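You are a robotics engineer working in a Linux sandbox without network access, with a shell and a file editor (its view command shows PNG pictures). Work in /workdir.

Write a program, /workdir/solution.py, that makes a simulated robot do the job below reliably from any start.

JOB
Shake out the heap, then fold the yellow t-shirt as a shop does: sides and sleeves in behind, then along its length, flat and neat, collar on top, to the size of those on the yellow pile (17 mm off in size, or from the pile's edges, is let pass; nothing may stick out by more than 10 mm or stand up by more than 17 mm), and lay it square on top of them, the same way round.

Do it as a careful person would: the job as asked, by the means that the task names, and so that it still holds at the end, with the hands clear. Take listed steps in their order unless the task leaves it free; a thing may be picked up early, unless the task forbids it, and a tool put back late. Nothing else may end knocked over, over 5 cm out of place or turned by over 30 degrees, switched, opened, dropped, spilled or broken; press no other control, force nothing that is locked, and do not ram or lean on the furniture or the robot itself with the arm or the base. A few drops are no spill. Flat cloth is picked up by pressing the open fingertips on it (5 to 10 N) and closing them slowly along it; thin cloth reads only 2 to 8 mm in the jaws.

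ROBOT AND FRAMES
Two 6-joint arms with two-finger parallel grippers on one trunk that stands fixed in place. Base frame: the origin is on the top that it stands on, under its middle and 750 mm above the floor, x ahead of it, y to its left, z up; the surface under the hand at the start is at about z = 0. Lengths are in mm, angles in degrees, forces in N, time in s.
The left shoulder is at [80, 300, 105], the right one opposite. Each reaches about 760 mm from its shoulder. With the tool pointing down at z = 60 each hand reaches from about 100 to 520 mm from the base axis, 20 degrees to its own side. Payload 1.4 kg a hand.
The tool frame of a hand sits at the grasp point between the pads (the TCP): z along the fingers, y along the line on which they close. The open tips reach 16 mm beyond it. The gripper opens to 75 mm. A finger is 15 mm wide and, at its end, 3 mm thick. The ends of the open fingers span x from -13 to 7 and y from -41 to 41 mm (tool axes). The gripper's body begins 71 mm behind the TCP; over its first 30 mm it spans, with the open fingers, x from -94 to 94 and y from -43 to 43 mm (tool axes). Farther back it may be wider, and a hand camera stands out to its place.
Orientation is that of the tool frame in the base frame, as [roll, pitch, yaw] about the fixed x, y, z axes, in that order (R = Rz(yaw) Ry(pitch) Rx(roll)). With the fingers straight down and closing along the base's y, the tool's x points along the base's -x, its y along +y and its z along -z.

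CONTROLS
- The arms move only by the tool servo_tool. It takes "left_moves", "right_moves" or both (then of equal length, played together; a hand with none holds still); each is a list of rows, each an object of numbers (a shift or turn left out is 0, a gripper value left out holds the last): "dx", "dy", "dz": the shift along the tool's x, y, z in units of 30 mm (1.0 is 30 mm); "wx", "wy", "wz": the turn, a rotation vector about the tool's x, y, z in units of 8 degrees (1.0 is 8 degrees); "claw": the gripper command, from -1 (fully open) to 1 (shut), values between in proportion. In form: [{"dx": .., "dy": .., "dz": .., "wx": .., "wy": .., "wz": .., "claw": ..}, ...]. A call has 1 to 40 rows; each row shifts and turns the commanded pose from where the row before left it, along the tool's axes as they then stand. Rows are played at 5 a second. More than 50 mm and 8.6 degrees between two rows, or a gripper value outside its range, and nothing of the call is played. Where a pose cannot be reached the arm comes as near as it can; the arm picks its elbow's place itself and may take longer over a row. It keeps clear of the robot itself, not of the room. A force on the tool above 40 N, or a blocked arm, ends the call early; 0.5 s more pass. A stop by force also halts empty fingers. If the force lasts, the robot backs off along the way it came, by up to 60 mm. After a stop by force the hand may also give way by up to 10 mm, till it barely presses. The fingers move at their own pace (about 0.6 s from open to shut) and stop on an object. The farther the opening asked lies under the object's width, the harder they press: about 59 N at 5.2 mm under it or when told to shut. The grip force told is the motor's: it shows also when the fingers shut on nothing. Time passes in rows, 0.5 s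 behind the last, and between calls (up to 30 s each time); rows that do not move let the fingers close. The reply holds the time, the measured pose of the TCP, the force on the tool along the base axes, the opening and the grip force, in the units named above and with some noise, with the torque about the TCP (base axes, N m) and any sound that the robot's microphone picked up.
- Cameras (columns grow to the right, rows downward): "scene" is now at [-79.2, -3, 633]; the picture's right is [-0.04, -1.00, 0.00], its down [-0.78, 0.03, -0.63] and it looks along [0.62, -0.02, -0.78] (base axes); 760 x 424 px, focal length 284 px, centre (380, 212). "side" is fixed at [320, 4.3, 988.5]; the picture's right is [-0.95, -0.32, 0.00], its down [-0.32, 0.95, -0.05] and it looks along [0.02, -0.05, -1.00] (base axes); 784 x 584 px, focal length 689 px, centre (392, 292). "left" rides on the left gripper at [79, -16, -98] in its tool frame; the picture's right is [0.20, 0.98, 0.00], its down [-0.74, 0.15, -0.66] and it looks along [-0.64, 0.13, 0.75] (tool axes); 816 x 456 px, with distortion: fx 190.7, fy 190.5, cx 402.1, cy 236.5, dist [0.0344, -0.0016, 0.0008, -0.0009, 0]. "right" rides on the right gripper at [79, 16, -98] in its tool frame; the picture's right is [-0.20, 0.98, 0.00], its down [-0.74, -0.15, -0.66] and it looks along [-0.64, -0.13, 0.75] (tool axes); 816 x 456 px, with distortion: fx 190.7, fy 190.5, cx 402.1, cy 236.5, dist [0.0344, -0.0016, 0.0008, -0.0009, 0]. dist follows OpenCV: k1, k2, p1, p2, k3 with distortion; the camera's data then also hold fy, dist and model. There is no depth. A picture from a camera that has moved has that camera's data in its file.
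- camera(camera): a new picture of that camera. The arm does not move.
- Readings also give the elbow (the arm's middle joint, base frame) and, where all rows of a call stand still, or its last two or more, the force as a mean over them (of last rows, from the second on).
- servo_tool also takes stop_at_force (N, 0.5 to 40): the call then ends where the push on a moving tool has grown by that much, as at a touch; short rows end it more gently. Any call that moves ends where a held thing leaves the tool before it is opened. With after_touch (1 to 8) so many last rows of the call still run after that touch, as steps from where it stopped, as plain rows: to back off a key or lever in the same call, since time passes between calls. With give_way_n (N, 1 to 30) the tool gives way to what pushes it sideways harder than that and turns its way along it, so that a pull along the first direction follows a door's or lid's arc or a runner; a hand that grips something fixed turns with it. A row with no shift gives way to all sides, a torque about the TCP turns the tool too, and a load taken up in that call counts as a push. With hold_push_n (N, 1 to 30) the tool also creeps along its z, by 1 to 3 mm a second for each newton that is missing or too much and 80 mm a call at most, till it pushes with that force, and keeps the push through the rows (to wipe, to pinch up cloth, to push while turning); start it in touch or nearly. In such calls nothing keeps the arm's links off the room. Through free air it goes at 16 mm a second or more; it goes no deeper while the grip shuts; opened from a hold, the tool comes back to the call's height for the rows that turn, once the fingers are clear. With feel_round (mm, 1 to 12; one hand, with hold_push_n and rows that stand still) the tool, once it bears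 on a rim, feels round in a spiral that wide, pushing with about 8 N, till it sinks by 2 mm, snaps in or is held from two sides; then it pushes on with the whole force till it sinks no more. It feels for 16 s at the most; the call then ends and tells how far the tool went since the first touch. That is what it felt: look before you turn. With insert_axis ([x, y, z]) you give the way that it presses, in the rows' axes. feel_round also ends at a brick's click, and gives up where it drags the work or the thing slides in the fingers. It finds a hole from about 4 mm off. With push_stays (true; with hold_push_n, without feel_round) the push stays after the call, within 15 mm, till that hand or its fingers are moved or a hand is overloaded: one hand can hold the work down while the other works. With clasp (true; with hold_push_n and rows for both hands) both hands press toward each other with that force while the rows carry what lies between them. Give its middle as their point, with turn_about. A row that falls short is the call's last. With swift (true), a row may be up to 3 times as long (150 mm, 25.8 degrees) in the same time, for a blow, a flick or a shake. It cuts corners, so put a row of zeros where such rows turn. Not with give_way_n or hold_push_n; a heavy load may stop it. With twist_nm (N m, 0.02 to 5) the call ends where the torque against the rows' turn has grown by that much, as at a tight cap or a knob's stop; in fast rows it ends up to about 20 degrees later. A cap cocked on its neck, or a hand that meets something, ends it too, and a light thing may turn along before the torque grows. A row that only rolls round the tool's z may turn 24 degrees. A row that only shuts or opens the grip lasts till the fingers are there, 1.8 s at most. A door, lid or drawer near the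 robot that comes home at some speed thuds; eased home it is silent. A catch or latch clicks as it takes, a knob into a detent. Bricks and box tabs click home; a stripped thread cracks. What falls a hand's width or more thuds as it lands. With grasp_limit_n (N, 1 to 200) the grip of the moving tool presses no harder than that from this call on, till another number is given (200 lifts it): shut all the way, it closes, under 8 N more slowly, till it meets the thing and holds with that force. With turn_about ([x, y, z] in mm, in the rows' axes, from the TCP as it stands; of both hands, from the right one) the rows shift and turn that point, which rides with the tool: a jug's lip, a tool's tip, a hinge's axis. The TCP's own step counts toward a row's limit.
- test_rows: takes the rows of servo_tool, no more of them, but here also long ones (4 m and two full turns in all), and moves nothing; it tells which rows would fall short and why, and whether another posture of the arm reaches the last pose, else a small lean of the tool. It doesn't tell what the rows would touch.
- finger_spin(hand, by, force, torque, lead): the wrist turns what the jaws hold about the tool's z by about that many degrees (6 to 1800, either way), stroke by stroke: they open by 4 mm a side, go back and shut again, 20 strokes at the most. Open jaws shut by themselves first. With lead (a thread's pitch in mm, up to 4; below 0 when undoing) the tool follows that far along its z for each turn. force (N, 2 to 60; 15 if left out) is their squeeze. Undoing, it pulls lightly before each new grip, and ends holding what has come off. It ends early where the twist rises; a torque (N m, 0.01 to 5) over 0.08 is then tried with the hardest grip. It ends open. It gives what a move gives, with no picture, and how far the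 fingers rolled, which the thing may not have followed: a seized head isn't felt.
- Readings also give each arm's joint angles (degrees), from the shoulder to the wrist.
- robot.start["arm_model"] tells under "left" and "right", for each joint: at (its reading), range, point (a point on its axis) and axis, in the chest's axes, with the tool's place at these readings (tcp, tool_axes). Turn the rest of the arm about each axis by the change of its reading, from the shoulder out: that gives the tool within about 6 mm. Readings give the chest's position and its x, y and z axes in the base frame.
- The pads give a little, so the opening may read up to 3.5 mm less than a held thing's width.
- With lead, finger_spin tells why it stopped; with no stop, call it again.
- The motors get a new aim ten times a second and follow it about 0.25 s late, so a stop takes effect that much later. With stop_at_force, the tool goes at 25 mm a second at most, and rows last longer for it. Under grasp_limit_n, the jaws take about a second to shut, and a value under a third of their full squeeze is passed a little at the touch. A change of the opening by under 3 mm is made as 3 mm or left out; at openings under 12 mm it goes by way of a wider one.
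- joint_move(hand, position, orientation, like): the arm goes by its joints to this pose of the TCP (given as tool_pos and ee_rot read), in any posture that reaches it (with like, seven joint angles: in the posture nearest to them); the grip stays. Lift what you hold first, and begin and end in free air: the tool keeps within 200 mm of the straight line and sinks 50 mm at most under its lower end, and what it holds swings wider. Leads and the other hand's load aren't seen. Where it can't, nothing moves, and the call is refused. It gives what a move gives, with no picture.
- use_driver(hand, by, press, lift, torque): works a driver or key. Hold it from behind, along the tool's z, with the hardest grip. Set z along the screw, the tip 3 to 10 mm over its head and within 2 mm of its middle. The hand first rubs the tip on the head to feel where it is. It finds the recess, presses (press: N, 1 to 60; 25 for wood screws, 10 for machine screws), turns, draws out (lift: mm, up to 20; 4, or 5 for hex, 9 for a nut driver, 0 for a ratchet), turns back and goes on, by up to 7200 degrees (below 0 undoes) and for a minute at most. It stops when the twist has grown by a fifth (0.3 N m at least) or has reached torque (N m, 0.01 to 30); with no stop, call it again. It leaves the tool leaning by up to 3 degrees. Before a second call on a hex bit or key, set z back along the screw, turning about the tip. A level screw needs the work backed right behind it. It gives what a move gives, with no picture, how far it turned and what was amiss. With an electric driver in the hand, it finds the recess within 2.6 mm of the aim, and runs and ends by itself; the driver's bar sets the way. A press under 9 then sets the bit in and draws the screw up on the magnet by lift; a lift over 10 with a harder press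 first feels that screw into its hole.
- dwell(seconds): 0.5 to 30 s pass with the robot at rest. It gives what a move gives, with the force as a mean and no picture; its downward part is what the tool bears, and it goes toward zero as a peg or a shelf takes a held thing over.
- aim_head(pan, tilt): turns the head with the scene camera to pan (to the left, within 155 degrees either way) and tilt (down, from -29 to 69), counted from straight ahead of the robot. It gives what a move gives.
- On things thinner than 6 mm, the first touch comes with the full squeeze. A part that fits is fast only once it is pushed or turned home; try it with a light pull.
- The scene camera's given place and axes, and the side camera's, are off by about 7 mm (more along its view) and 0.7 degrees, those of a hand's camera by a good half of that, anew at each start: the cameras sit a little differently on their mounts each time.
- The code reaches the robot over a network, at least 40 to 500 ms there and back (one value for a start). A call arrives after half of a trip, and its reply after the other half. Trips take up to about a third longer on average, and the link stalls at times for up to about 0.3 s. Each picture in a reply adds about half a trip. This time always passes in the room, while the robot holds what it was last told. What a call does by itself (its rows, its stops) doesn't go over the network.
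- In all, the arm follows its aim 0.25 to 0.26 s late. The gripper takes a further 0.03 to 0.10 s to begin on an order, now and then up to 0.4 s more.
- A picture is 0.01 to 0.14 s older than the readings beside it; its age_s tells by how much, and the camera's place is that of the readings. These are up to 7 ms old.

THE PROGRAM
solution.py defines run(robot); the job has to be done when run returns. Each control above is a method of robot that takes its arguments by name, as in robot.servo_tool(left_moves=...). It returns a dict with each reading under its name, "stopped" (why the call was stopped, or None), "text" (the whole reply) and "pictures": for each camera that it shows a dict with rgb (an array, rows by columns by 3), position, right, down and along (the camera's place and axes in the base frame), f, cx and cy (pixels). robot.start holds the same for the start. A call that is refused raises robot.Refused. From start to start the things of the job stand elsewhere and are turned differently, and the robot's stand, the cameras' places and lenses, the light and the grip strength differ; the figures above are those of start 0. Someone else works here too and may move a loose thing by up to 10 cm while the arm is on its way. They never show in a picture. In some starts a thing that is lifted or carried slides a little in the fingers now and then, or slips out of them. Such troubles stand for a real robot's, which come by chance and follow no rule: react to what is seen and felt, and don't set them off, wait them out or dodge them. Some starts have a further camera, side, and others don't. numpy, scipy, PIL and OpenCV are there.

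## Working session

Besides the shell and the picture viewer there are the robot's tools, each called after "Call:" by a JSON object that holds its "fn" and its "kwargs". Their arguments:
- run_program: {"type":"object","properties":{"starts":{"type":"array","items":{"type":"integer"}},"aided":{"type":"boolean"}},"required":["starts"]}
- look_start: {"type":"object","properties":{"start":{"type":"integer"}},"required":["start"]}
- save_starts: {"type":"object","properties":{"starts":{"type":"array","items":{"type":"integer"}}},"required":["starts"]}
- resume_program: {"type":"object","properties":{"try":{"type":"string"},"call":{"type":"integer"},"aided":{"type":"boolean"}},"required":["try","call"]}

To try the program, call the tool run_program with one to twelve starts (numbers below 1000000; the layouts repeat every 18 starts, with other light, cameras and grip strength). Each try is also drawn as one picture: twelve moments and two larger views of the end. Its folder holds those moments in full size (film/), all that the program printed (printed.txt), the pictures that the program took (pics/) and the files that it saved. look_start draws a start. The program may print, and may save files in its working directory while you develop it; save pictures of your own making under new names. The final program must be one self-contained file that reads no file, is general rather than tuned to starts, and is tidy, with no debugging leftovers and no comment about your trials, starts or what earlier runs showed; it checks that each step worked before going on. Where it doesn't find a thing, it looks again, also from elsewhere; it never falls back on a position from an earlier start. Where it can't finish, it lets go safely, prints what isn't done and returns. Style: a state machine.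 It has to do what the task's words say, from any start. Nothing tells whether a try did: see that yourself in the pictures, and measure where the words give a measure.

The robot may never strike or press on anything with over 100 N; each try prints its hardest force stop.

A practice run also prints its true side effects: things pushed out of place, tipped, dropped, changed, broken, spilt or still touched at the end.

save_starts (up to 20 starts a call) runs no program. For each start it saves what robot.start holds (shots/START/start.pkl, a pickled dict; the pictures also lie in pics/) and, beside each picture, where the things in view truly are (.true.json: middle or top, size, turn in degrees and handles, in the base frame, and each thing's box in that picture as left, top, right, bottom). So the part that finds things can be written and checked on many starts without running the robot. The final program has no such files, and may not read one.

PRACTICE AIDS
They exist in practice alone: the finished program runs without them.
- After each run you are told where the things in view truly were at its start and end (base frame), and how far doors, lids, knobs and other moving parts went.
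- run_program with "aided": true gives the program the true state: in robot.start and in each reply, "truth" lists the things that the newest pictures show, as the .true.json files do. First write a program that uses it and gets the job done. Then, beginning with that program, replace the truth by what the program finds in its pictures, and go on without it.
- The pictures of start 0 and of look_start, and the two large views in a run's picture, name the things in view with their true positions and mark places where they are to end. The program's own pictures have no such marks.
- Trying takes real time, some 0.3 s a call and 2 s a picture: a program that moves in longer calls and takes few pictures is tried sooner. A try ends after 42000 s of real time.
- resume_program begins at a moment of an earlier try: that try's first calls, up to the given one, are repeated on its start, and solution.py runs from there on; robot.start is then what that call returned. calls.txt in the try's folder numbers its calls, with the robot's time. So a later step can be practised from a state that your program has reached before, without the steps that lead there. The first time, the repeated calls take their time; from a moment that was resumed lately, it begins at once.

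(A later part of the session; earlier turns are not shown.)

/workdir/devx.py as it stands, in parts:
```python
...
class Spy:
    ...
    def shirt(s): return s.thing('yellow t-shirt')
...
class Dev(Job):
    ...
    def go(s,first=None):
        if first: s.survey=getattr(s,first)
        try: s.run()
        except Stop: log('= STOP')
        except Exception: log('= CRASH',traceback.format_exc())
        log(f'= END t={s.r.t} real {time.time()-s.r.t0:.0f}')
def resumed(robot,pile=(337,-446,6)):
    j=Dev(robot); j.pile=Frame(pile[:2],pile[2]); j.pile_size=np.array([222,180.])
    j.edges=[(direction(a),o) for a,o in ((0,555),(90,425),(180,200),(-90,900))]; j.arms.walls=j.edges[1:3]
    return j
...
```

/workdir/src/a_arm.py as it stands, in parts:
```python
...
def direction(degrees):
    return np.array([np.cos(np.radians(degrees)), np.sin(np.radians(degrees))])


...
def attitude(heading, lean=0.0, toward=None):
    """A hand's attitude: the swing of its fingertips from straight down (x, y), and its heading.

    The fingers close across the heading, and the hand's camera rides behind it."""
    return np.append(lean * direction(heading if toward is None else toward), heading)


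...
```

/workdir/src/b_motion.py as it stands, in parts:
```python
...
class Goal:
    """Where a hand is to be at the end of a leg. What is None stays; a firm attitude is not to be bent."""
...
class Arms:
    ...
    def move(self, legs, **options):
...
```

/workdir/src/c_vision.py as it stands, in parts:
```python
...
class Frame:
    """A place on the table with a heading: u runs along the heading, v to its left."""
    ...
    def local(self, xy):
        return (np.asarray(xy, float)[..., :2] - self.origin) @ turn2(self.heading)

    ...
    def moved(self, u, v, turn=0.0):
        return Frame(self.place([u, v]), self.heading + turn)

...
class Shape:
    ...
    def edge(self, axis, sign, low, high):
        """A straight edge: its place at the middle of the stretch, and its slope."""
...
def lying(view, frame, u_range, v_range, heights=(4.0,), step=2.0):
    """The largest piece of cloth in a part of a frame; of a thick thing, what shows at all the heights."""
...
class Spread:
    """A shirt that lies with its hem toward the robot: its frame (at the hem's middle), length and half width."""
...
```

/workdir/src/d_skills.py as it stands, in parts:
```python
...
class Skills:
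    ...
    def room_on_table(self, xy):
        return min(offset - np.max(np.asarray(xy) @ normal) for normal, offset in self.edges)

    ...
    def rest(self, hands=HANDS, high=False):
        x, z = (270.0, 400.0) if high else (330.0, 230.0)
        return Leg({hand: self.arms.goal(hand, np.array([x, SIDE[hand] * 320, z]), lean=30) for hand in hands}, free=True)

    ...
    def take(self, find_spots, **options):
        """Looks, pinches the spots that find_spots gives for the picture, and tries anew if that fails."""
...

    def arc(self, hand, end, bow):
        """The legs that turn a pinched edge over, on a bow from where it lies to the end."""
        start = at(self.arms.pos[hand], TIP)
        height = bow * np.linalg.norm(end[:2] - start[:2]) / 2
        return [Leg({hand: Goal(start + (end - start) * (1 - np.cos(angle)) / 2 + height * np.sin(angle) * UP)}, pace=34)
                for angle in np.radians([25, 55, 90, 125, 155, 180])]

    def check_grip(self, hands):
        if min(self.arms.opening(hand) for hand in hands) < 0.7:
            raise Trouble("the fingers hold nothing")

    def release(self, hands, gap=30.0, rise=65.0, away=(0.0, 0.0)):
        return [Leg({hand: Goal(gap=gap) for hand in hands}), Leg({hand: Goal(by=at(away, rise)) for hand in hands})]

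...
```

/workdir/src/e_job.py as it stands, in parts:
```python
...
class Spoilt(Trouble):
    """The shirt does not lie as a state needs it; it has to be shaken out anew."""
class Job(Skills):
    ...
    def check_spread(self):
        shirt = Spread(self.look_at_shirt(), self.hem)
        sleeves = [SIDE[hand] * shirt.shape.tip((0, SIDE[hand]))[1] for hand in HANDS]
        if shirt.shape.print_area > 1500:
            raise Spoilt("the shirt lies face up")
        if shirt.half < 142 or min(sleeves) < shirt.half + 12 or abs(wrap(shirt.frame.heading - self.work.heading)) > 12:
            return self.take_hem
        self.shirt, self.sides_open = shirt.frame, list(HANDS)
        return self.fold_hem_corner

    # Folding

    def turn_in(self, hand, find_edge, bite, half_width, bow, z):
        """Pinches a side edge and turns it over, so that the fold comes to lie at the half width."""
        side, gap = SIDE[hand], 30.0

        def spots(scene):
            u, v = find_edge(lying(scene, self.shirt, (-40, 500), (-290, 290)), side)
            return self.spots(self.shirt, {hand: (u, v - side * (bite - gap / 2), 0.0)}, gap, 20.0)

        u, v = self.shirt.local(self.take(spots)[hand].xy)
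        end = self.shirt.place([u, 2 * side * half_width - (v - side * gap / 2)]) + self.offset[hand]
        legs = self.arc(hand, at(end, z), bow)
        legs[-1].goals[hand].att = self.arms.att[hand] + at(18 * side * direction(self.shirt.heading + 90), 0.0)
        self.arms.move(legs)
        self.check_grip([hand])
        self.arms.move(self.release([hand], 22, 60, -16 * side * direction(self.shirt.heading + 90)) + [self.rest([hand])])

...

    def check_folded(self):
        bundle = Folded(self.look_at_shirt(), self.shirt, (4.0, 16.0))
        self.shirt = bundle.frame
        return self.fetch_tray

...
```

```bash
cd /workdir && cat devx.py kintest.py lastpics.py sumlog.py dryx.py solution.py
```

```text
import time, os, builtins, glob, pickle, traceback
for _f in sorted(glob.glob('/workdir/src/[a-z]_*.py')): exec(compile(open(_f).read(),_f,'exec'))
np.set_printoptions(precision=1, suppress=True, linewidth=200)
def log(*a):
    with open('log.txt','a') as f: builtins.print(*a,file=f)
def variant(): return int(os.getcwd().split('start')[-1].split('_')[0])
def I(v): return np.round(v).astype(int).tolist()
class Spy:
    """logs every call of the robot"""
    def __init__(s,robot): s._r=robot; s.start=robot.start; s.Refused=robot.Refused; s.t0=time.time(); s.truth=robot.start.get('truth'); s.tag=''; s.arms=None; s.n=0; s.cpu=0; s.t=0
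    def thing(s,name):
        for t in s.truth or []:
            if t['name']==name: return t
    def shirt(s): return s.thing('yellow t-shirt')
    def __getattr__(s,name):
        f=getattr(s._r,name)
        def g(**k):
            cpu=time.process_time()-s.cpu; r=f(**k); s.n+=1; s.cpu=time.process_time(); s.t=r.get('t',s.t)
            if r.get('truth'): s.truth=r['truth']
            o=f" #{s.n} [{time.time()-s.t0:.0f}s t={r.get('t','')}] {'' if name=='servo_tool' else name} {k.get('camera','')}{s.tag} {r['stopped'] or ''}"; s.tag=''
            if name=='servo_tool':
                for h in HANDS:
                    if h+'_moves' in k:
                        p=np.array(r[h+'_tool_pos']); o+=f" | {h[0]}{len(k[h+'_moves'])} {I(p)}"+(f" e{I(p-s.arms.pos[h])} a{I(s.arms.att[h])}" if s.arms else '')+f" F{I(r[h+'_wrist_force'])} g{r[h+'_finger_gap']}/{r[h+'_grip_force']:.0f}"
                ex=[l for l in r['text'].split('\n') if not l.startswith(('t:','left_','right_','chest','head pan','left joints allow','right joints allow'))]
                if ex: o+="\n   >> "+" / ".join(ex)[:400]
            t=s.shirt()
            if t and name=='camera' and k['camera'] in ('scene','side'): o+=f" {I(t['own_corners'])} n{I(t['neck'])} open {t['lies_open']} top {t['top_z']}"
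            log(o.replace(', ',',')); return r
        return g
def slot(n):
    """a distinct number for each of the runs started together"""
    for i in range(n):
        try:
            os.close(os.open(f'/workdir/slots/{i}',os.O_CREAT|os.O_EXCL)); return i
        except FileExistsError: pass
    return 0

class Stop(Exception): pass
SIDE_AFTER=('check_spread','fold_length','check_folded','check_stack')
class Dev(Job):
    """the job with logging; stops before a named state or after so many troubles"""
    stop_at=None; max_troubles=3; limit=330
    def __init__(s,robot):
        r=Spy(robot); super().__init__(r); r.arms=s.arms; s.r=r; s.troubles=0
    def step(s,state):
        n=state.__name__; log(f'= {n} t={s.r.t} #{s.r.n}')
        if n in SIDE_AFTER and 'side' in s.r.start['pictures']: s.r.camera(camera='side')
        if n==s.stop_at or s.r.t>s.limit: raise Stop()
        return state()
    def recover(s,state,trouble,k):
        log('= TROUBLE',type(trouble).__name__,trouble,'| line',[f.name for f in traceback.extract_tb(trouble.__traceback__)][3:]); s.troubles+=1
        if s.troubles>=s.max_troubles: raise Stop()
        return super().recover(state,trouble,k)
    def look_at_hanging(s,hands):
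        sh=super().look_at_hanging(hands); log(f'=   hang area {sh.area/1000:.0f}k print {sh.print_area:.0f} at {I(sh.marks.mean(0)) if len(sh.marks) else None} depths {I(sh.depths(np.arange(-100,101,40)))} half {s.half_span:.0f}'); return sh
    def match(s,hand,scene,xy,z):
        super().match(hand,scene,xy,z); log(f'    match {hand} {I(xy)} offset {I(s.offset[hand])}')
    def go(s,first=None):
        if first: s.survey=getattr(s,first)
        try: s.run()
        except Stop: log('= STOP')
        except Exception: log('= CRASH',traceback.format_exc())
        log(f'= END t={s.r.t} real {time.time()-s.r.t0:.0f}')
def resumed(robot,pile=(337,-446,6)):
    j=Dev(robot); j.pile=Frame(pile[:2],pile[2]); j.pile_size=np.array([222,180.])
    j.edges=[(direction(a),o) for a,o in ((0,555),(90,425),(180,200),(-90,900))]; j.arms.walls=j.edges[1:3]
    return j
def guarded(f):
    def g(robot):
        try: f(robot)
        except Exception: log('= CRASH',traceback.format_exc())
    return g
import sys; sys.path.insert(0,'/workdir')
exec(open('/workdir/devx.py').read())
from fake import Fake
os.makedirs('/tmp/f_start0',exist_ok=True); os.chdir('/tmp/f_start0'); open('log.txt','w')
class K(Job):
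    def match(s,*a): pass
    def look_at_shirt(s,*a): return None
    def tauten(s,limit): s.arms.move([s.abreast(400,s.want+6,490,75)]); return s.want
    def look_at_hanging(s,h): return s.drape
class D:
    def __init__(s,v=0,depth=300,pr=0): s.top=490; s.v=v; s.d=depth; s.print_area=pr
    def tip(s,w): return s.v,490-s.d
    def depths(s,p): return np.full(len(p),s.d)
def fresh():
    j=K(Fake((396,297,113),(398,-297,119),75)); j.pile=Frame((310,-395),0); j.pile_size=np.array([222,180.])
    j.edges=[(direction(a),o) for a,o in ((0,555),(90,425),(180,200),(-90,900))]; j.arms.walls=j.edges[1:3]
    plan=j.arms.plan; move=j.arms.move; j.rep=[]
    def plan2(legs,start=None):
        out=plan(legs,start); txt=f'{out[2]:.1f}'
        if out[2]>0.5:
            for h,t in out[0].items():
                fr=tool_frame(t[:,3:5],t[:,5]); sl,B=solve_arm(h,t[:,:3],fr); o=out[0].get(OTHER[h])
                oB=solve_arm(OTHER[h],o[:,:3],tool_frame(o[:,3:5],o[:,5]))[1] if o is not None else j.arms.balls(OTHER[h])
                st=j.arms.strain(h,t[:,:3],fr,oB); k=st.argmax()
                if st[k]>0.45: txt+=f' <{h[0]} leg{np.searchsorted(out[1],k)} {I(t[k,:6])} sl{sl[k]:.0f} body{body_gap(h,B)[k]:.0f} oth{ball_gap(B,oB)[k]:.0f}>'.replace(', ',',')
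        j.rep.append(txt); return out
    j.arms.plan=plan2; j.arms.move([j.rest()]); j.rep.clear()
    return j
def attempt(name,j,f):
    j.rep.clear()
    try: f()
    except Trouble as e: j.rep.append('TROUBLE '+str(e))
    print(name,' '.join(j.rep))
def held(j,half):
    j.arms.move([Leg({h:Goal(gap=0.) for h in HANDS}),j.abreast(380,130,240,40),j.abreast(400,half+6,490,75)]); j.half_span=half
"""montage of the newest resumed run's own pictures: lastpics.py CAMERAS [cols] [width] [last n]"""
import sys,os
from pics import *
d=sorted(glob.glob('runs/*'))[-1] if len(sys.argv)<6 else sys.argv[5]
cams=sys.argv[1].split(','); lines=[l for l in open(d+'/log.txt') if re.search(r'\] camera (\w+)',l)]
fs=[]
for c in cams:
    n=sum(f'camera {c}' in l for l in lines)
    if n: fs+=sorted(glob.glob(d+f'/pics/*_{c}.png'))[-n:]
fs=sorted(fs)[-int(sys.argv[4]) if len(sys.argv)>4 else 0:]
def crop(f):
    im=cv2.imread(f)
    return im[70:560,190:720] if 'side' in f else im[30:360,200:560] if 'scene' in f else im
if os.path.exists('v/a.png'): os.remove('v/a.png')
montage([crop(f) for f in fs],int(sys.argv[2]) if len(sys.argv)>2 else 4,int(sys.argv[3]) if len(sys.argv)>3 else 440,'v/a.png',[f.split('/')[-1] for f in fs])
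import sys,glob,re
for d in sorted(glob.glob(f'runs/{sys.argv[1]}_*'),key=lambda s:int(s.split('start')[-1].split('_')[0])):
    n=int(d.split('start')[-1].split('_')[0]); o=[]
    t=open(d+'/log.txt').read()
    for l in t.split('\n'):
        if l.startswith('='):
            l=l[1:].strip()
            l=re.sub(r' t=[\d.]+ #\d+','',l) if not l.startswith('END') else l
            o.append(l.replace(', ',',').replace('hang area ','').replace('fold_hem_corner','fhc').replace('fold_sleeve','fs'))
    print(f'{n} L{n%18}:',' | '.join(o))
    if 'CRASH' in t: print(t[t.index('CRASH'):][-700:])
"""dry run of the experiment in solution.py on one canned scene picture: dryx.py PICTURE [variant]"""
import sys,os,glob; sys.path.insert(0,'/workdir')
from fake import Fake
from vis import load
pics=[sorted(glob.glob('/workdir/runs/'+p))[-1] for p in sys.argv[1].split(',')]
class F2(Fake):
    k=0
    def camera(s,camera):
        p=pics[min(s.k,len(pics)-1)]; s.k+=camera=='scene'
        return dict(s.rd(),pictures={camera:load(p)})
d='/tmp/f_start'+(sys.argv[2] if len(sys.argv)>2 else '0'); os.makedirs(d,exist_ok=True); os.chdir(d); open('log.txt','w')
ns={}; exec(open('/workdir/solution.py').read(),ns); g=ns
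A=g['Arms']; plan=A.plan; I=g['I']
def plan2(s,legs,start=None):
    out=plan(s,legs,start)
    if out[2]>0.5:
        g['log']('   STRAIN',round(out[2],2))
        for h,t in out[0].items():
            fr=g['tool_frame'](t[:,3:5],t[:,5]); sl,B=g['solve_arm'](h,t[:,:3],fr); st=s.strain(h,t[:,:3],fr); k=st.argmax()
            if st[k]>0.4: g['log']('     ',h,k,len(t),I(t[k,:6]),'slack',round(sl[k]),'body',round(g['body_gap'](h,B)[k]))
    return out
A.plan=plan2; g['Dev'].match=lambda *a:None; g['Dev'].look_at_hanging=lambda *a:None; g['Dev'].tauten=lambda s,limit:limit-20
r=F2((396,297,113),(398,-297,119),40); r.start['pictures']={'side':0}
g['run'](r); print(''.join(l[:230]+('' if len(l)<230 else '\n') for l in open('log.txt') if '-v' in sys.argv or not l.startswith(' #')))
exec(open('/workdir/devx.py').read())
@guarded
def run(robot):
    j=resumed(robot); j.max_troubles=1; j.stop_at='fetch_tray'
    j.hem=Frame((440,10)); j.go('take_hem')
```

```bash
cd /workdir && ls runs | tail -8 && cat runs/030_start26/calls.txt | cut -c1-150 | tail -50 && cat runs/030_start26/log.txt | cut -c1-260 && cat /tmp/t2.py; cat fake.py pics.py vis.py montage.py
```

```text
025_start85
025_start87
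025_start88
026_start26
027_start26
028_start26
029_start26
030_start26
37 69.9 s servo_tool
38 70.0 s camera
39 70.1 s camera
40 71.3 s aim_head
41 71.4 s camera
42 74.9 s servo_tool
43 75.0 s camera
44 75.4 s camera
45 78.9 s servo_tool
46 82.4 s servo_tool
47 83.9 s servo_tool
48 85.2 s aim_head
49 85.3 s camera
50 93.4 s servo_tool
51 93.5 s camera
52 94.8 s aim_head
53 94.9 s camera
54 95.1 s camera
55 97.2 s servo_tool
56 97.3 s camera
57 99.7 s servo_tool
58 103.0 s servo_tool
59 106.2 s servo_tool
60 106.3 s camera
61 108.2 s servo_tool
62 108.2 s camera
63 111.0 s servo_tool
64 114.0 s servo_tool
65 117.2 s servo_tool
66 117.3 s camera
67 119.4 s servo_tool
68 119.6 s camera
69 126.6 s servo_tool
70 129.9 s servo_tool
71 133.1 s servo_tool
72 133.2 s camera
73 135.6 s servo_tool
74 135.7 s camera
75 138.1 s servo_tool
76 141.6 s servo_tool
77 144.8 s servo_tool
78 144.9 s camera
79 145.1 s camera
80 148.4 s servo_tool
81 148.5 s camera
82 151.7 s servo_tool
83 156.1 s servo_tool
84 160.1 s servo_tool
85 160.2 s camera
86 160.3 s camera
= take_hem t=0 #0
 #1 [1s t=71.3] aim_head  
 #2 [1s t=] camera scene  [[440,-130,2],[412,169,15],[173,232,12],[221,-216,1]] n[308,25,6] open 0.65 top 34.0
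 #3 [3s t=74.9]    | l14 [423,149,51] e[2,0,3] a[0,0,-85] F[2,0,2] g33.9/0 | r14 [450,-125,51] e[3,0,3] a[0,0,95] F[-2,0,1] g34.2/0
 #4 [4s t=] camera left 
    match left [421, 149] offset [-12, 9]
 #5 [4s t=] camera right 
    match right [446, -125] offset [-6, 4]
 #6 [24s t=78.9]    | l6 [410,158,16] e[1,-1,15] a[0,0,-85] F[0,-1,7] g2.2/56 | r6 [442,-122,18] e[1,-1,17] a[0,0,95] F[-2,-1,5] g1.6/56
 #7 [45s t=82.4]    | l14 [419,141,489] e[-1,-1,-1] a[82,0,-90] F[-1,0,-1] g1.9/57 | r14 [418,-141,488] e[-2,1,-2] a[82,0,90] F[-2,-1,-4] g1.6/56
 #8 [53s t=83.9]    | l4 [421,137,490] e[1,-5,0] a[82,0,-90] F[0,0,0] g1.9/56 | r4 [414,-136,491] e[-6,5,1] a[82,0,90] F[0,-1,-2] g1.6/56
 #9 [57s t=85.2] aim_head  
 #10 [58s t=] camera scene  [[426,-139,494],[424,143,488],[462,175,146],[455,-150,130]] n[436,16,60] open 0.15 top 494.0
=   hang area 98k print 6300 at [3, 213] depths [399, 408, 405, 393, 405, 393] half 142
= spread t=85.2 #10
 #11 [87s t=93.4]    | l35 [330,319,231] e[0,-1,1] a[25,2,4] F[2,0,3] g24.0/0 | r35 [331,-320,231] e[1,0,1] a[30,-2,-4] F[-3,-1,-4] g23.4/0
= check_spread t=93.4 #11
 #12 [88s t=] camera side  [[142,-149,9],[130,159,2],[451,239,8],[475,-221,10]] n[565,25,1] open 0.98 top 24.0
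 #13 [88s t=94.8] aim_head  
 #14 [89s t=] camera scene  [[142,-149,9],[130,159,2],[451,239,8],[475,-221,10]] n[565,25,1] open 0.98 top 24.0
= fold_hem_corner t=94.8 #14
 #15 [89s t=] camera scene  [[142,-149,9],[130,159,2],[451,239,8],[475,-221,10]] n[565,25,1] open 0.98 top 24.0
 #16 [90s t=97.2]    | l7 [163,153,50] e[3,-2,2] a[0,0,2] F[0,0,2] g29.8/0
 #17 [91s t=] camera left 
    match left [173, 146] offset [-14, 4]
 #18 [99s t=99.7]    | l5 [162,139,20] e[3,-12,18] a[0,0,2] F[0,1,17] g2.2/56
 #19 [114s t=103.0]    | l13 [165,8,29] e[1,-2,2] a[-1,18,2] F[-2,4,-1] g1.9/56
 #20 [121s t=106.2]    | l12 [327,320,230] e[-3,0,0] a[30,2,4] F[-2,-1,-4] g22.1/0
= fold_sleeve t=106.2 #20
 #21 [122s t=] camera scene  [[140,-151,10],[139,21,24],[393,217,8],[474,-219,10]] n[557,32,2] open 0.84 top 31.0
 #22 [123s t=108.2]    | l6 [399,209,49] e[3,0,1] a[0,0,2] F[1,0,1] g30.1/0
 #23 [123s t=] camera left 
    match left [410, 205] offset [-6, 6]
 #24 [136s t=111.0]    | l5 [406,207,17] e[2,-4,16] a[0,0,2] F[-5,0,6] g2.6/56
 #25 [153s t=114.0]    | l12 [412,-7,35] e[1,-3,5] a[11,8,2] F[-6,6,-2] g2.6/56
 #26 [163s t=117.2]    | l12 [330,318,229] e[0,-2,-1] a[30,2,4] F[3,0,1] g22.4/0
= fold_hem_corner t=117.2 #26
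 #27 [164s t=] camera scene  [[140,-151,10],[147,0,22],[409,-20,12],[474,-219,10]] n[557,31,2] open 0.73 top 43.0
 #28 [165s t=119.4]    | r7 [181,-144,51] e[5,0,3] a[0,0,2] F[1,1,2] g29.4/0
 #29 [166s t=] camera right 
    match right [183, -149] offset [-10, 0]
 #30 [195s t=126.6]    | r5 [177,-136,19] e[5,13,18] a[0,0,2] F[0,0,16] g2.2/56
 #31 [218s t=129.9]    | r13 [171,8,30] e[4,2,3] a[1,-18,2] F[-1,-4,0] g1.9/56
 #32 [229s t=133.1]    | r12 [330,-323,232] e[0,-3,2] a[30,-2,-4] F[2,0,2] g22.1/0
= fold_sleeve t=133.1 #32
 #33 [230s t=] camera scene  [[137,19,22],[146,0,10],[406,-23,12],[410,-197,10]] n[550,22,2] open 0.58 top 43.0
 #34 [231s t=135.6]    | r6 [414,-194,53] e[5,1,5] a[0,0,2] F[0,0,2] g31.0/0
 #35 [232s t=] camera right 
    match right [419, -195] offset [-10, 2]
 #36 [248s t=138.1]    | r5 [414,-190,18] e[5,4,17] a[0,0,2] F[1,1,8] g2.2/56
 #37 [272s t=141.6]    | r14 [404,40,33] e[3,-1,3] a[15,-4,2] F[-2,-3,0] g1.9/56
 #38 [280s t=144.8]    | r12 [330,-322,229] e[0,-2,-1] a[30,-2,-4] F[3,0,3] g22.1/0
= fold_length t=144.8 #38
 #39 [281s t=] camera side  [[138,20,22],[146,0,10],[405,-24,11],[404,36,22]] n[550,20,2] open 0.47 top 42.0
 #40 [282s t=] camera scene  [[138,20,22],[146,0,10],[405,-24,11],[404,36,22]] n[550,20,2] open 0.47 top 42.0
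 #41 [283s t=148.4]    | l13 [138,4,51] e[0,0,3] a[0,0,-87] F[0,4,0] g38.4/0
 #42 [284s t=] camera left 
    match left [145, -2] offset [-18, 6]
 #43 [308s t=151.7]    | l5 [137,4,22] e[11,0,21] a[0,0,-87] F[1,0,12] g3.8/56
 #44 [379s t=156.1]    | l18 [506,22,42] e[0,-3,4] a[3,-21,-87] F[-4,3,-1] g3.8/56
 #45 [405s t=160.1]    | l14 [331,318,231] e[1,-2,1] a[30,2,4] F[3,0,3] g25.6/0 | r14 [330,-322,229] e[0,-2,-1] a[30,-2,-4] F[1,0,1] g22.1/0
= check_folded t=160.1 #45
 #46 [406s t=] camera side  [[544,22,14],[520,6,17],[412,-26,12],[419,50,16]] n[556,25,2] open 0.25 top 58.0
 #47 [406s t=] camera scene  [[544,22,14],[520,6,17],[412,-26,12],[419,50,16]] n[556,25,2] open 0.25 top 58.0
= fetch_tray t=160.1 #47
= STOP
= END t=160.1 real 406
exec(open('/workdir/kintest.py').read())
j=fresh(); a=j.arms
def sym(p,att):
    sx,sy,hd=att
    p=np.array(p,float); o=solve_arm('right',p*[1,-1,1],tool_frame(np.array([sx,-sy],float),-hd))[1]
    return a.strain('left',p,tool_frame(np.array([sx,sy],float),hd),o)
for x,y in ((115,72),(135,72)):
  print('x',x,y,' cols lean along heading -10..35; rows heading; blocks z=14,55')
  for hd in (-180,-170,-160,-150,-140,-130,-120):
        s=''
        for z in (14,55):
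          for l in range(-10,36,5):
            st=sym((x,y,z),attitude(hd,l)); s+=f' {st:4.1f}' if st else '   . '
          s+=' |'
        print(f'{hd:4d}',s)
print('end of the fold: rows heading, cols swing (x,y)')
W=[(sx,sy) for sy in (0,-15,-30) for sx in (0,10,20,30)]; print(W)
for p in ((520,72,38),(330,72,185)):
  for hd in (-90,-60,-45,-30,0):
    print(p,hd,''.join(f' {st:4.1f}' if st else '   . ' for st in (sym(p,(*w,hd)) for w in W)))
"""dry run of solution.py: kinematics only"""
import sys,numpy as np
from scipy.spatial.transform import Rotation as R_
class Fake:
    class Refused(Exception): pass
    def __init__(s,l=(232,203,85),r=(230,-202,85),gap=4,truth=None):
        s.p={'left':np.array(l,float),'right':np.array(r,float)}; s.R={h:R_.from_euler('xyz',[180,0,180],degrees=True).as_matrix() for h in s.p}; s.g={h:gap for h in s.p}; s.t=0; s.truth=truth; s.start=s.rd()
    def rd(s):
        d=dict(t=round(s.t,1),stopped=None,text='',pictures={},truth=s.truth)
        for h in s.p: d.update({h+'_tool_pos':s.p[h].tolist(),h+'_ee_rot':R_.from_matrix(s.R[h]).as_euler('xyz',degrees=True).tolist(),h+'_finger_gap':round(s.g[h],1),h+'_grip_force':0,h+'_wrist_force':[0,0,0]})
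        return d
    def servo_tool(s,**k):
        for h in s.p:
            for row in k.get(h+'_moves',[]):
                d=np.array([row[x] for x in('dx','dy','dz')])*30; w=np.array([row[x] for x in('wx','wy','wz')])*8
                m=3 if k.get('swift') else 1
                assert np.linalg.norm(d)<=50*m and np.linalg.norm(w)<=8.6*m,(d,w)
                s.p[h]=s.p[h]+s.R[h]@d; s.R[h]=s.R[h]@R_.from_rotvec(w,degrees=True).as_matrix(); s.g[h]=max(4,(1-row['claw'])*37.5)
        s.t+=0.5+0.2*max(len(k.get(h+'_moves',[])) for h in s.p); return s.rd()
    def __getattr__(s,n): return lambda **k: s.rd()
if __name__=='__main__':
    import os; os.makedirs('/tmp/f_start0',exist_ok=True); os.chdir('/tmp/f_start0'); open('log.txt','w')
    ns={}; exec(open('/workdir/solution.py').read(),ns)
    try: ns['run'](Fake(*eval(sys.argv[1]) if len(sys.argv)>1 else ()))
    finally: print(open('log.txt').read())
"""pictures of a run by state: usage pics.py RUN STATE CAMERA which(last/first/all) [starts] [max]"""
import sys,glob,re,cv2,numpy as np
from montage import montage
from vis import load,top
def listing(d):
    """(state, visit, camera, file, log line) for every picture"""
    files={c:sorted(glob.glob(d+f'/pics/*_{c}.png'))[1:] for c in ('scene','side','left','right')}
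    out=[]; state=None; visit=0
    for l in open(d+'/log.txt'):
        m=re.match(r'= (\w+) t=',l)
        if m: state=m[1]; visit+=1
        m=re.search(r'\] camera (\w+)',l)
        if m and files[m[1]]: out.append((state,visit,m[1],files[m[1]].pop(0),l))
    return out
def dirs(run): return sorted(glob.glob(f'runs/{run}_*'),key=lambda s:int(s.split('start')[-1].split('_')[0]))
import numpy as np, cv2, json, glob
def load(f):
    p=json.load(open(f[:-4]+'.json')); p={k:(np.array(v) if isinstance(v,list) else v) for k,v in p.items()}
    p['rgb']=cv2.imread(f)[:,:,::-1].copy(); return p
def project(p,P):
    d=np.asarray(P,float)-p['position']; z=d@p['along']; z=np.where(z>1,z,np.nan)
    x=d@p['right']/z; y=d@p['down']/z
    if 'dist' in p:
        k1,k2,p1,p2,k3=p['dist']; r2=x*x+y*y; s=1+k1*r2+k2*r2*r2
        s=np.where(r2<9,s,np.nan)
        x,y=x*s+2*p1*x*y+p2*(r2+2*x*x), y*s+p1*(r2+2*y*y)+2*p2*x*y
    return np.stack([p['cx']+p['f']*x,p['cy']+p.get('fy',p['f'])*y],-1)
def top(p,x=(0,600),y=(-400,400),z=0,s=1.0,grid=True,marks=()):
    X,Y=np.meshgrid(np.arange(x[1],x[0],-s),np.arange(y[1],y[0],-s),indexing='ij')
    uv=np.nan_to_num(project(p,np.stack([X,Y,np.full_like(X,z,dtype=float)],-1)),nan=-100).astype(np.float32)
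    im=cv2.remap(p['rgb'][:,:,::-1],uv[...,0],uv[...,1],cv2.INTER_CUBIC)
    if grid:
        for gx in range(int(np.ceil(x[0]/100))*100,x[1]+1,100):
            for gy in range(int(np.ceil(y[0]/100))*100,y[1]+1,100):
                cv2.drawMarker(im,(int((y[1]-gy)/s),int((x[1]-gx)/s)),(255,255,255) if gy else (255,255,0),0,7)
    for m in marks: cv2.circle(im,(int((y[1]-m[1])/s),int((x[1]-m[0])/s)),3,(255,0,255),-1)
    return im
import sys, cv2, numpy as np
def montage(files, cols, w, out, labels=None):
    ims=[]
    for i,f in enumerate(files):
        im=cv2.imread(f) if isinstance(f,str) else f
        h=int(im.shape[0]*w/im.shape[1]); im=cv2.resize(im,(w,h),interpolation=cv2.INTER_AREA if w<im.shape[1] else cv2.INTER_CUBIC)
        lab=labels[i] if labels else (f[-30:] if isinstance(f,str) else str(i))
        cv2.putText(im,str(lab),(4,14),0,0.45,(0,0,0),3);cv2.putText(im,str(lab),(4,14),0,0.45,(255,255,255),1)
        ims.append(im)
    H=max(i.shape[0] for i in ims)
    ims=[np.pad(i,((0,H-i.shape[0]),(0,0),(0,0))) for i in ims]
    while len(ims)%cols: ims.append(np.zeros_like(ims[0]))
    cv2.imwrite(out,np.vstack([np.hstack(ims[i:i+cols]) for i in range(0,len(ims),cols)]))
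if __name__=='__main__':
    montage(sys.argv[4:],int(sys.argv[2]),int(sys.argv[3]),sys.argv[1])
```

```bash
cd /workdir && python3 lastpics.py side 3 530 && ls runs/030_start26 && cat shots/0/pics/*scene.true.json | head -80
```

```text
calls.txt
film
film.png
log.txt
pics
printed.txt
solution.py
{"time_s": 0.0, "things": [{"name": "yellow t-shirt", "centre": [381.0, 74.0, 33.0], "corners": [[281.0, 60.0, 38.0], [436.0, -22.0, 3.0], [488.0, 85.0, 2.0], [403.0, 170.0, 3.0]], "top_z": 106.0, "own_corners": [[393.0, 96.0, 1.0], [394.0, 44.0, 2.0], [430.0, -3.0, 1.0], [323.0, 112.0, 1.0]], "lies_open": 0.18, "neck": [388.0, 49.0, 69.0], "box": [310, 192, 379, 251]}, {"name": "folded yellow t-shirt", "centre": [365.0, -352.0, 35.0], "size": [189.0, 229.0, 21.0], "yaw": 111.0, "tilt": 0, "foot_top_z": [25.0, 46.0], "box": [457, 182, 540, 258]}, {"name": "folded yellow t-shirt", "centre": [362.0, -348.0, 14.0], "size": [189.0, 229.0, 21.0], "yaw": 109.0, "tilt": 0, "foot_top_z": [2.0, 26.0], "box": [454, 201, 535, 262]}, {"name": "stock tray", "centre": [364.0, -349.0, 11.0], "size": [230.0, 280.0, 22.0], "yaw": 110.0, "tilt": 0, "foot_top_z": [0.0, 22.0], "box": [439, 177, 540, 283]}]}
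```

View /workdir/v/a.png

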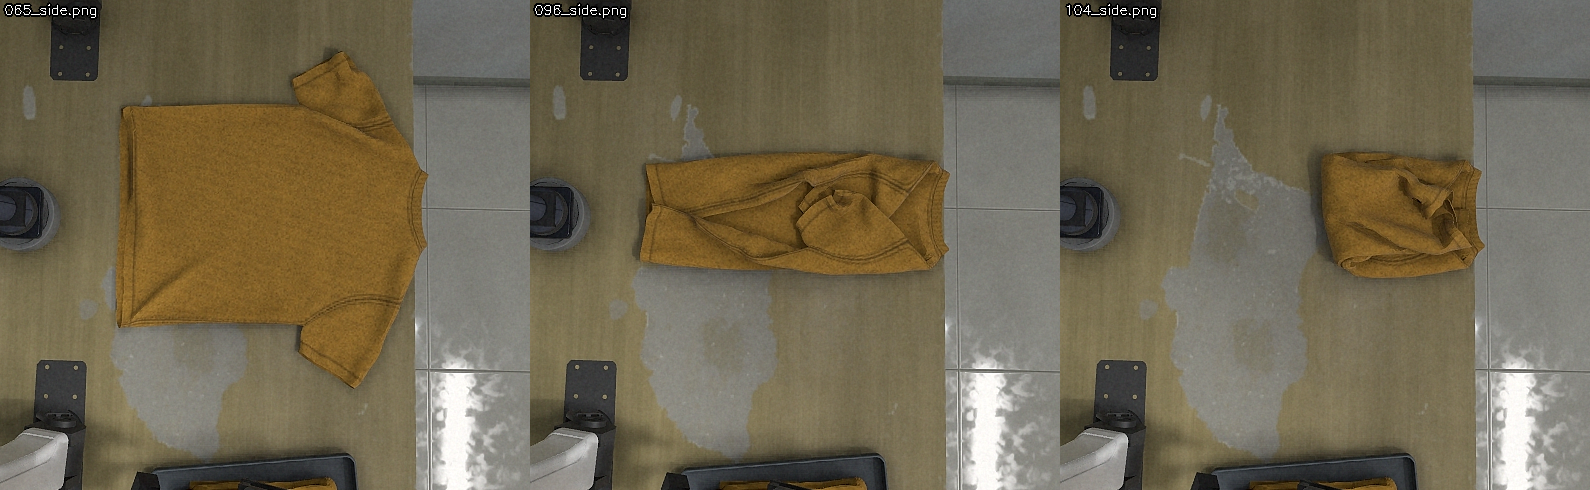

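```bash
cd /workdir && cp -r src /tmp/src_bak_030 && python3 - <<'E'
import re
p='src/d_skills.py'; s=open(p).read()
a=s.index('    def arc('); b=s.index('    def check_grip')
s=s[:a]+'''    def arcs(self, ends, bow):
        """The legs that turn pinched edges over, each on a bow from where it lies to its end, a place and attitude."""
        def on_bow(hand, angle):
            start, (end, att), share = at(self.arms.pos[hand], TIP), ends[hand], (1 - np.cos(angle)) / 2
            height = bow * np.linalg.norm(end[:2] - start[:2]) / 2
            return Goal(start + (end - start) * share + height * np.sin(angle) * UP,
                        self.arms.att[hand] + (att - self.arms.att[hand]) * share)

        return [Leg({hand: on_bow(hand, angle) for hand in ends}, pace=34) for angle in np.radians([25, 55, 90, 125, 155, 180])]

'''+s[b:]
open(p,'w').write(s)
p='src/e_job.py'; s=open(p).read()
a=s.index('    def turn_in('); b=s.index('    def check_folded')
s=s[:a]+'''    def fold_side(self):
        """Turns one side in, by its cuff and its corner of the hem together."""
        own = self.sides_open[0]
        side, gap = SIDE[own], 30.0
        outward = side * direction(self.shirt.heading + 90)

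        def cuff_and_corner(scene):
            shape = lying(scene, self.shirt, (-40, 500), (-290, 290))
            border = shape.border(1, side, 220, 440)
            outer = border[side * border[:, 1] > (side * border[:, 1]).max() - 32]
            (u, v), corner = outer[len(outer) // 2], shape.edge(1, side, 20, 50)[0]
            return self.spots(self.shirt, {own: (u, v - 8 * side, 0.0), OTHER[own]: (32.0, corner - 6 * side, 0.0)}, gap, 20.0)

        ends = {}
        for hand, spot in self.take(cuff_and_corner).items():
            u, v = self.shirt.local(spot.xy)
            place = self.shirt.place([u, side * (self.pile_size[1] - 14 + gap / 2) - v]) + self.offset[hand]
            ends[hand] = at(place, 28.0), spot.att + at(18 * outward, 0.0)
        self.arms.move(self.arcs(ends, 0.92))
        self.check_grip(HANDS)
        self.arms.move(self.release(HANDS, 22, 60, -16 * outward) + [self.rest()])
        self.sides_open.pop(0)
        return self.fold_side if self.sides_open else self.fold_length

    def fold_length(self):
        """Takes the hem by its corners and lays it on the shoulders."""
        strips = []

        def corners(scene):
            strip = Spread(scene, self.shirt, 8.0)
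            strips.append(strip)
            if strip.half > self.pile_size[1] / 2 + 15:
                raise Spoilt("the sides are not folded in")
            wishes = {}
            for hand in HANDS:
                side = SIDE[hand]
                v = strip.shape.edge(1, side, 10, 50)[0]
                u = strip.shape.edge(0, -1, *sorted([v - 45 * side, v - 12 * side]))[0]
                wishes[hand] = (u + 12, v - 16 * side, -120 * side)
            return self.spots(strip.frame, wishes, 44.0, 18.0)

        spots = self.take(corners, level=8.0)
        strip, frame = strips[-1], strips[-1].frame
        on_table = self.room_on_table(frame.place([strip.length, 0])) > 8
        length = strip.length if on_table else 2 * self.pile_size[0] - 6
        end = 2 * (length - self.pile_size[0] - 4) - 34

        def carried(u, z, twist, lean, inward):
            goals = {}
            for hand, spot in spots.items():
                side = SIDE[hand]
                att = attitude(frame.heading - side * twist, lean, frame.heading) + at(inward * direction(frame.heading - 90 * side), 0)
                goals[hand] = Goal(at(frame.place([u, frame.local(spot.xy)[1]]) + self.offset[hand], z), att)
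            return Leg(goals, pace=35)

        self.arms.move([carried(30, 55, 115, -12, 30), carried(end / 2 - 5, 175, 90, 0, 30), carried(end / 2 + 35, 175, 90, 0, 30),
                        carried(end - 15, 60, 80, 0, 28), carried(end, 38, 80, 0, 28)])
        self.check_grip(HANDS)
        self.arms.move(self.release(HANDS, 26, 60) + [self.rest()])
        self.shirt = frame.moved(length - self.pile_size[0] / 2, 0, 180)
        return self.check_folded

'''+s[b:]
s=s.replace("return self.fold_hem_corner\n","return self.fold_side\n")
open(p,'w').write(s)
E
cat > solution.py <<'E'
exec(open('/workdir/devx.py').read())
@guarded
def run(robot):
    j=resumed(robot); j.max_troubles=1; j.stop_at='fetch_tray'
    j.hem=Frame((115,0)); j.hem_way=-1; j.go('check_spread')
E
ls runs/030_start26/pics | tr '\n' ' '; python3 dryx.py '030_start26/pics/067_scene.png,030_start26/pics/067_scene.png,030_start26/pics/067_scene.png,030_start26/pics/097_scene.png' 0 -v
```

```text
050_side.json 050_side.png 052_scene.json 052_scene.png 054_left.json 054_left.png 055_right.json 055_right.png 062_scene.json 062_scene.png 065_side.json 065_side.png 067_scene.json 067_scene.png 068_scene.json 068_scene.png 070_left.json 070_left.png 075_scene.json 075_scene.png 077_left.json 077_left.png 082_scene.json 082_scene.png 084_right.json 084_right.png 089_scene.json 089_scene.png 091_right.json 091_right.png 096_side.json 096_side.png 097_scene.json 097_scene.png 099_left.json 099_left.png 104_side.json 104_side.png 105_scene.json 105_scene.png = check_spread t=0 #0
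 #1 [0s t=0] camera side 
 #2 [0s t=0] aim_head  
 #3 [0s t=0] camera scene 
= fold_side t=0 #3
 #4 [0s t=0] camera scene 
 #5 [0s t=3.3]    | l14 [441,226,48] e[0,0,0] a[5,0,2] F[0,0,0] g30.0/0 | r14 [170,146,48] e[0,0,0] a[0,0,-3] F[0,0,0] g30.0/0
   >> 
 #6 [0s t=4.8]    | l5 [441,226,1] e[0,0,0] a[5,0,2] F[0,0,0] g4/0 | r5 [170,146,1] e[0,0,0] a[0,0,-3] F[0,0,0] g4/0
   >> 
 #7 [0s t=8.1]    | l14 [450,-23,28] e[0,0,0] a[20,5,2] F[0,0,0] g4/0 | r14 [173,39,28] e[0,0,0] a[3,27,-3] F[0,0,0] g4/0
   >> 
 #8 [0s t=11.0]    | l12 [330,320,230] e[0,0,0] a[30,2,4] F[0,0,0] g22.0/0 | r12 [330,-320,230] e[0,0,0] a[30,-2,-4] F[0,0,0] g22.0/0
   >> 
= fold_side t=11.0 #8
 #9 [0s t=11.0] camera scene 
 #10 [0s t=14.3]    | l14 [180,-147,48] e[0,0,0] a[0,0,9] F[0,0,0] g30.0/0 | r14 [464,-217,48] e[0,0,0] a[10,0,0] F[0,0,0] g30.0/0
   >> 
 #11 [1s t=15.8]    | l5 [180,-147,1] e[0,0,0] a[0,0,9] F[0,0,0] g4/0 | r5 [464,-217,1] e[0,0,0] a[10,0,0] F[0,0,0] g4/0
   >> 
 #12 [1s t=19.5]    | l16 [176,-30,28] e[0,0,0] a[1,-18,9] F[0,0,0] g4/0 | r16 [455,60,28] e[0,0,0] a[35,4,0] F[0,0,0] g4/0
   >> 
 #13 [1s t=23.0]    | l15 [330,320,230] e[0,0,0] a[30,2,4] F[0,0,0] g22.0/0 | r15 [330,-320,230] e[0,0,0] a[30,-2,-4] F[0,0,0] g22.0/0
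   >> 
= fold_length t=23.0 #13
 #14 [1s t=23.0] camera side 
 #15 [1s t=23.0] camera scene 
   STRAIN 1.17
   STRAIN 1.17
   STRAIN 1.17
   STRAIN 1.17
 #16 [1s t=27.9]    | l22 [146,53,48] e[0,0,0] a[-13,-27,-115] F[0,0,0] g44.0/0 | r22 [147,-54,48] e[0,0,0] a[-19,23,129] F[0,0,0] g44.0/0
   >> 
   STRAIN 0.9
 #17 [1s t=29.6]    | l6 [146,53,1] e[0,0,0] a[-13,-27,-115] F[0,0,0] g4/0 | r6 [147,-54,1] e[0,0,0] a[-19,23,129] F[0,0,0] g4/0
   >> 
   STRAIN 0.77
 #18 [1s t=34.1]    | l20 [521,74,38] e[0,0,0] a[2,-28,-77] F[0,0,0] g4/0 | r20 [527,-33,38] e[0,0,0] a[20,40,91] F[0,0,0] g4/0
   >> 
 #19 [1s t=37.6]    | l15 [330,320,230] e[0,0,0] a[30,2,4] F[0,0,0] g26.0/0 | r15 [330,-320,230] e[0,0,0] a[30,-2,-4] F[0,0,0] g26.0/0
   >> 
= check_folded t=37.6 #19
 #20 [1s t=37.6] camera side 
 #21 [1s t=37.6] camera scene 
= fetch_tray t=37.6 #21
= STOP
= END t=37.6 real 1
```

Call:
{"fn": "resume_program", "kwargs": {"try": "030_start26", "call": 51, "aided": true}}

```text
start 26: the program ran to its end; ended at 176 s after 33 calls; force stops 0; side effects: none; picture: runs/031_start26/film.png
truly, at the start (base frame, mm): yellow t-shirt middle [366.0, -66.0, 33.0], its own corners (two of the hem, then the upper outer ends) [[378.0, -44.0, 1.0], [378.0, -96.0, 2.0], [414.0, -143.0, 1.0], [309.0, -27.0, 1.0]], the middle of its top edge [373.0, -91.0, 69.0], 18% lying open; folded yellow t-shirt middle [338.0, -446.0, 35.0], turned 96.0 degrees; folded yellow t-shirt middle [334.0, -445.0, 14.0], turned 95.0 degrees; stock tray middle [337.0, -443.0, 11.0], turned 96.0 degrees
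truly, at the end (base frame, mm): yellow t-shirt middle [437.0, 12.0, 14.0], its own corners (two of the hem, then the upper outer ends) [[539.0, -1.0, 16.0], [515.0, 93.0, 17.0], [455.0, -26.0, 11.0], [470.0, 63.0, 20.0]], the middle of its top edge [558.0, 24.0, 2.0], 28% lying open; folded yellow t-shirt middle [338.0, -446.0, 35.0], turned 96.0 degrees; folded yellow t-shirt middle [334.0, -445.0, 14.0], turned 95.0 degrees; stock tray middle [337.0, -443.0, 11.0], turned 96.0 degrees
```

```bash
cd /workdir && cut -c1-250 runs/031_start26/log.txt; python3 lastpics.py side,scene 5 380
```

```text
= check_spread t=0 #0
 #1 [0s t=] camera side  [[142,-149,9],[130,159,2],[451,239,8],[475,-221,10]] n[565,25,1] open 0.98 top 24.0
 #2 [1s t=95.0] aim_head  
 #3 [2s t=] camera scene  [[142,-149,9],[130,159,2],[451,239,8],[475,-221,10]] n[565,25,1] open 0.98 top 24.0
= fold_side t=95.0 #3
 #4 [2s t=] camera scene  [[142,-149,9],[130,159,2],[451,239,8],[475,-221,10]] n[565,25,1] open 0.98 top 24.0
 #5 [4s t=99.0]    | l14 [442,226,50] e[1,0,2] a[5,0,2] F[5,-1,1] g29.4/0 | r14 [169,143,48] e[-1,-3,0] a[0,0,-3] F[-2,-6,-1] g30.4/0
 #6 [5s t=] camera left 
    match left [441, 226] offset [-4, 6]
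 #7 [6s t=] camera right 
    match right [170, 146] offset [-8, 6]
 #8 [21s t=101.9]    | l5 [437,228,18] e[0,-4,16] a[5,0,2] F[-2,0,7] g2.9/56 | r5 [161,150,25] e[-2,-3,24] a[0,0,-3] F[0,-1,9] g2.2/56
 #9 [44s t=105.5]    | l14 [443,-17,29] e[-2,0,1] a[18,7,2] F[3,-2,0] g2.9/56 | r14 [166,46,28] e[0,1,0] a[2,28,-3] F[1,0,2] g2.2/56
 #10 [55s t=108.7]    | l12 [332,319,230] e[2,-1,0] a[30,2,4] F[0,-1,-2] g21.8/0 | r12 [329,-319,230] e[-1,1,0] a[30,-2,-4] F[0,1,-1] g22.1/0
= fold_side t=108.7 #10
 #11 [55s t=] camera scene  [[134,-140,9],[138,54,20],[453,-19,16],[470,-218,10]] n[560,28,2] open 0.71 top 36.0
 #12 [58s t=112.4]    | l13 [176,-136,53] e[2,-1,5] a[0,0,4] F[2,-6,2] g30.7/0 | r13 [451,-207,49] e[-2,0,1] a[5,0,2] F[-6,-1,-1] g31.0/0
 #13 [58s t=] camera right 
    match right [460, -213] offset [-10, 2]
 #14 [59s t=] camera left 
    match left [179, -141] offset [-18, -3]
 #15 [114s t=119.8]    | l6 [162,-142,24] e[1,2,23] a[0,0,4] F[0,3,7] g2.2/56 | r6 [452,-206,17] e[2,6,16] a[5,0,2] F[-1,1,7] g2.6/20
 #16 [137s t=123.6]    | l15 [157,-40,30] e[0,-1,2] a[1,-18,4] F[2,-4,2] g2.2/56 | r15 [440,54,29] e[-1,-3,1] a[29,4,2] F[-3,-5,0] g2.6/20
 #17 [147s t=127.5]    | l15 [330,320,230] e[0,0,0] a[30,2,4] F[3,1,4] g22.1/0 | r15 [332,-320,229] e[2,0,-1] a[30,-2,-4] F[0,0,0] g21.8/0
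= fold_length t=127.5 #17
 #18 [147s t=] camera side  [[127,-21,8],[137,46,20],[448,-25,14],[460,58,29]] n[557,22,2] open 0.48 top 33.0
 #19 [148s t=] camera scene  [[127,-21,8],[137,46,20],[448,-25,14],[460,58,29]] n[557,22,2] open 0.48 top 33.0
 #20 [151s t=132.3]    | l19 [128,53,48] e[0,-1,0] a[-31,-32,-134] F[1,-1,0] g44.2/0 | r19 [136,-69,49] e[0,0,1] a[-8,6,140] F[1,0,2] g44.2/0
 #21 [152s t=] camera left 
    match left [146, 57] offset [-38, 6]
 #22 [154s t=] camera right 
    match right [147, -70] offset [-14, 6]
 #23 [210s t=139.7]    | l6 [118,34,23] e[9,-28,22] a[-32,-27,-134] F[1,3,9] g0.0/52 | r6 [144,-51,21] e[11,13,20] a[-8,6,140] F[-2,-2,15] g5.4/11
 #24 [223s t=145.0]    | l23 [330,320,228] e[0,0,-2] a[30,2,4] F[-3,0,-5] g29.8/0 | r23 [328,-321,228] e[-2,-1,-2] a[30,-2,-4] F[1,0,1] g30.4/0
 #25 [224s t=] camera scene  [[127,-19,13],[132,43,19],[448,-25,14],[459,58,29]] n[557,22,2] open 0.47 top 33.0
 #26 [227s t=150.0]    | l20 [106,55,52] e[0,-1,4] a[-24,-26,-133] F[1,0,1] g44.8/0 | r20 [135,-62,48] e[-1,-1,0] a[-15,32,115] F[1,1,2] g42.6/0
 #27 [228s t=] camera left 
    match left [143, 51] offset [-22, 8]
 #28 [229s t=] camera right 
    match right [150, -67] offset [-14, 6]
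 #29 [322s t=161.9]    | l6 [130,31,25] e[10,-27,24] a[-24,-26,-133] F[1,3,10] g2.6/56 | r6 [150,-38,22] e[14,24,21] a[-15,32,115] F[1,-2,8] g4.8/9
 #30 [366s t=166.5]    | l19 [496,77,40] e[-2,-2,2] a[2,-28,-77] F[0,0,2] g2.2/56 | r19 [510,-41,35] e[-4,0,-3] a[18,39,91] F[-6,-2,-1] g4.5/8
 #31 [422s t=175.4]    | l15 [331,317,229] e[1,-3,-1] a[30,2,4] F[0,-1,0] g26.2/0 | r15 [331,-318,230] e[1,2,0] a[30,-2,-4] F[-2,0,-4] g26.6/0
= check_folded t=175.4 #31
 #32 [422s t=] camera side  [[539,-1,16],[515,93,17],[455,-26,11],[470,63,20]] n[558,24,2] open 0.28 top 43.0
 #33 [423s t=] camera scene  [[539,-1,16],[515,93,17],[455,-26,11],[470,63,20]] n[558,24,2] open 0.28 top 43.0
= fetch_tray t=175.4 #33
= STOP
= END t=175.4 real 423
```

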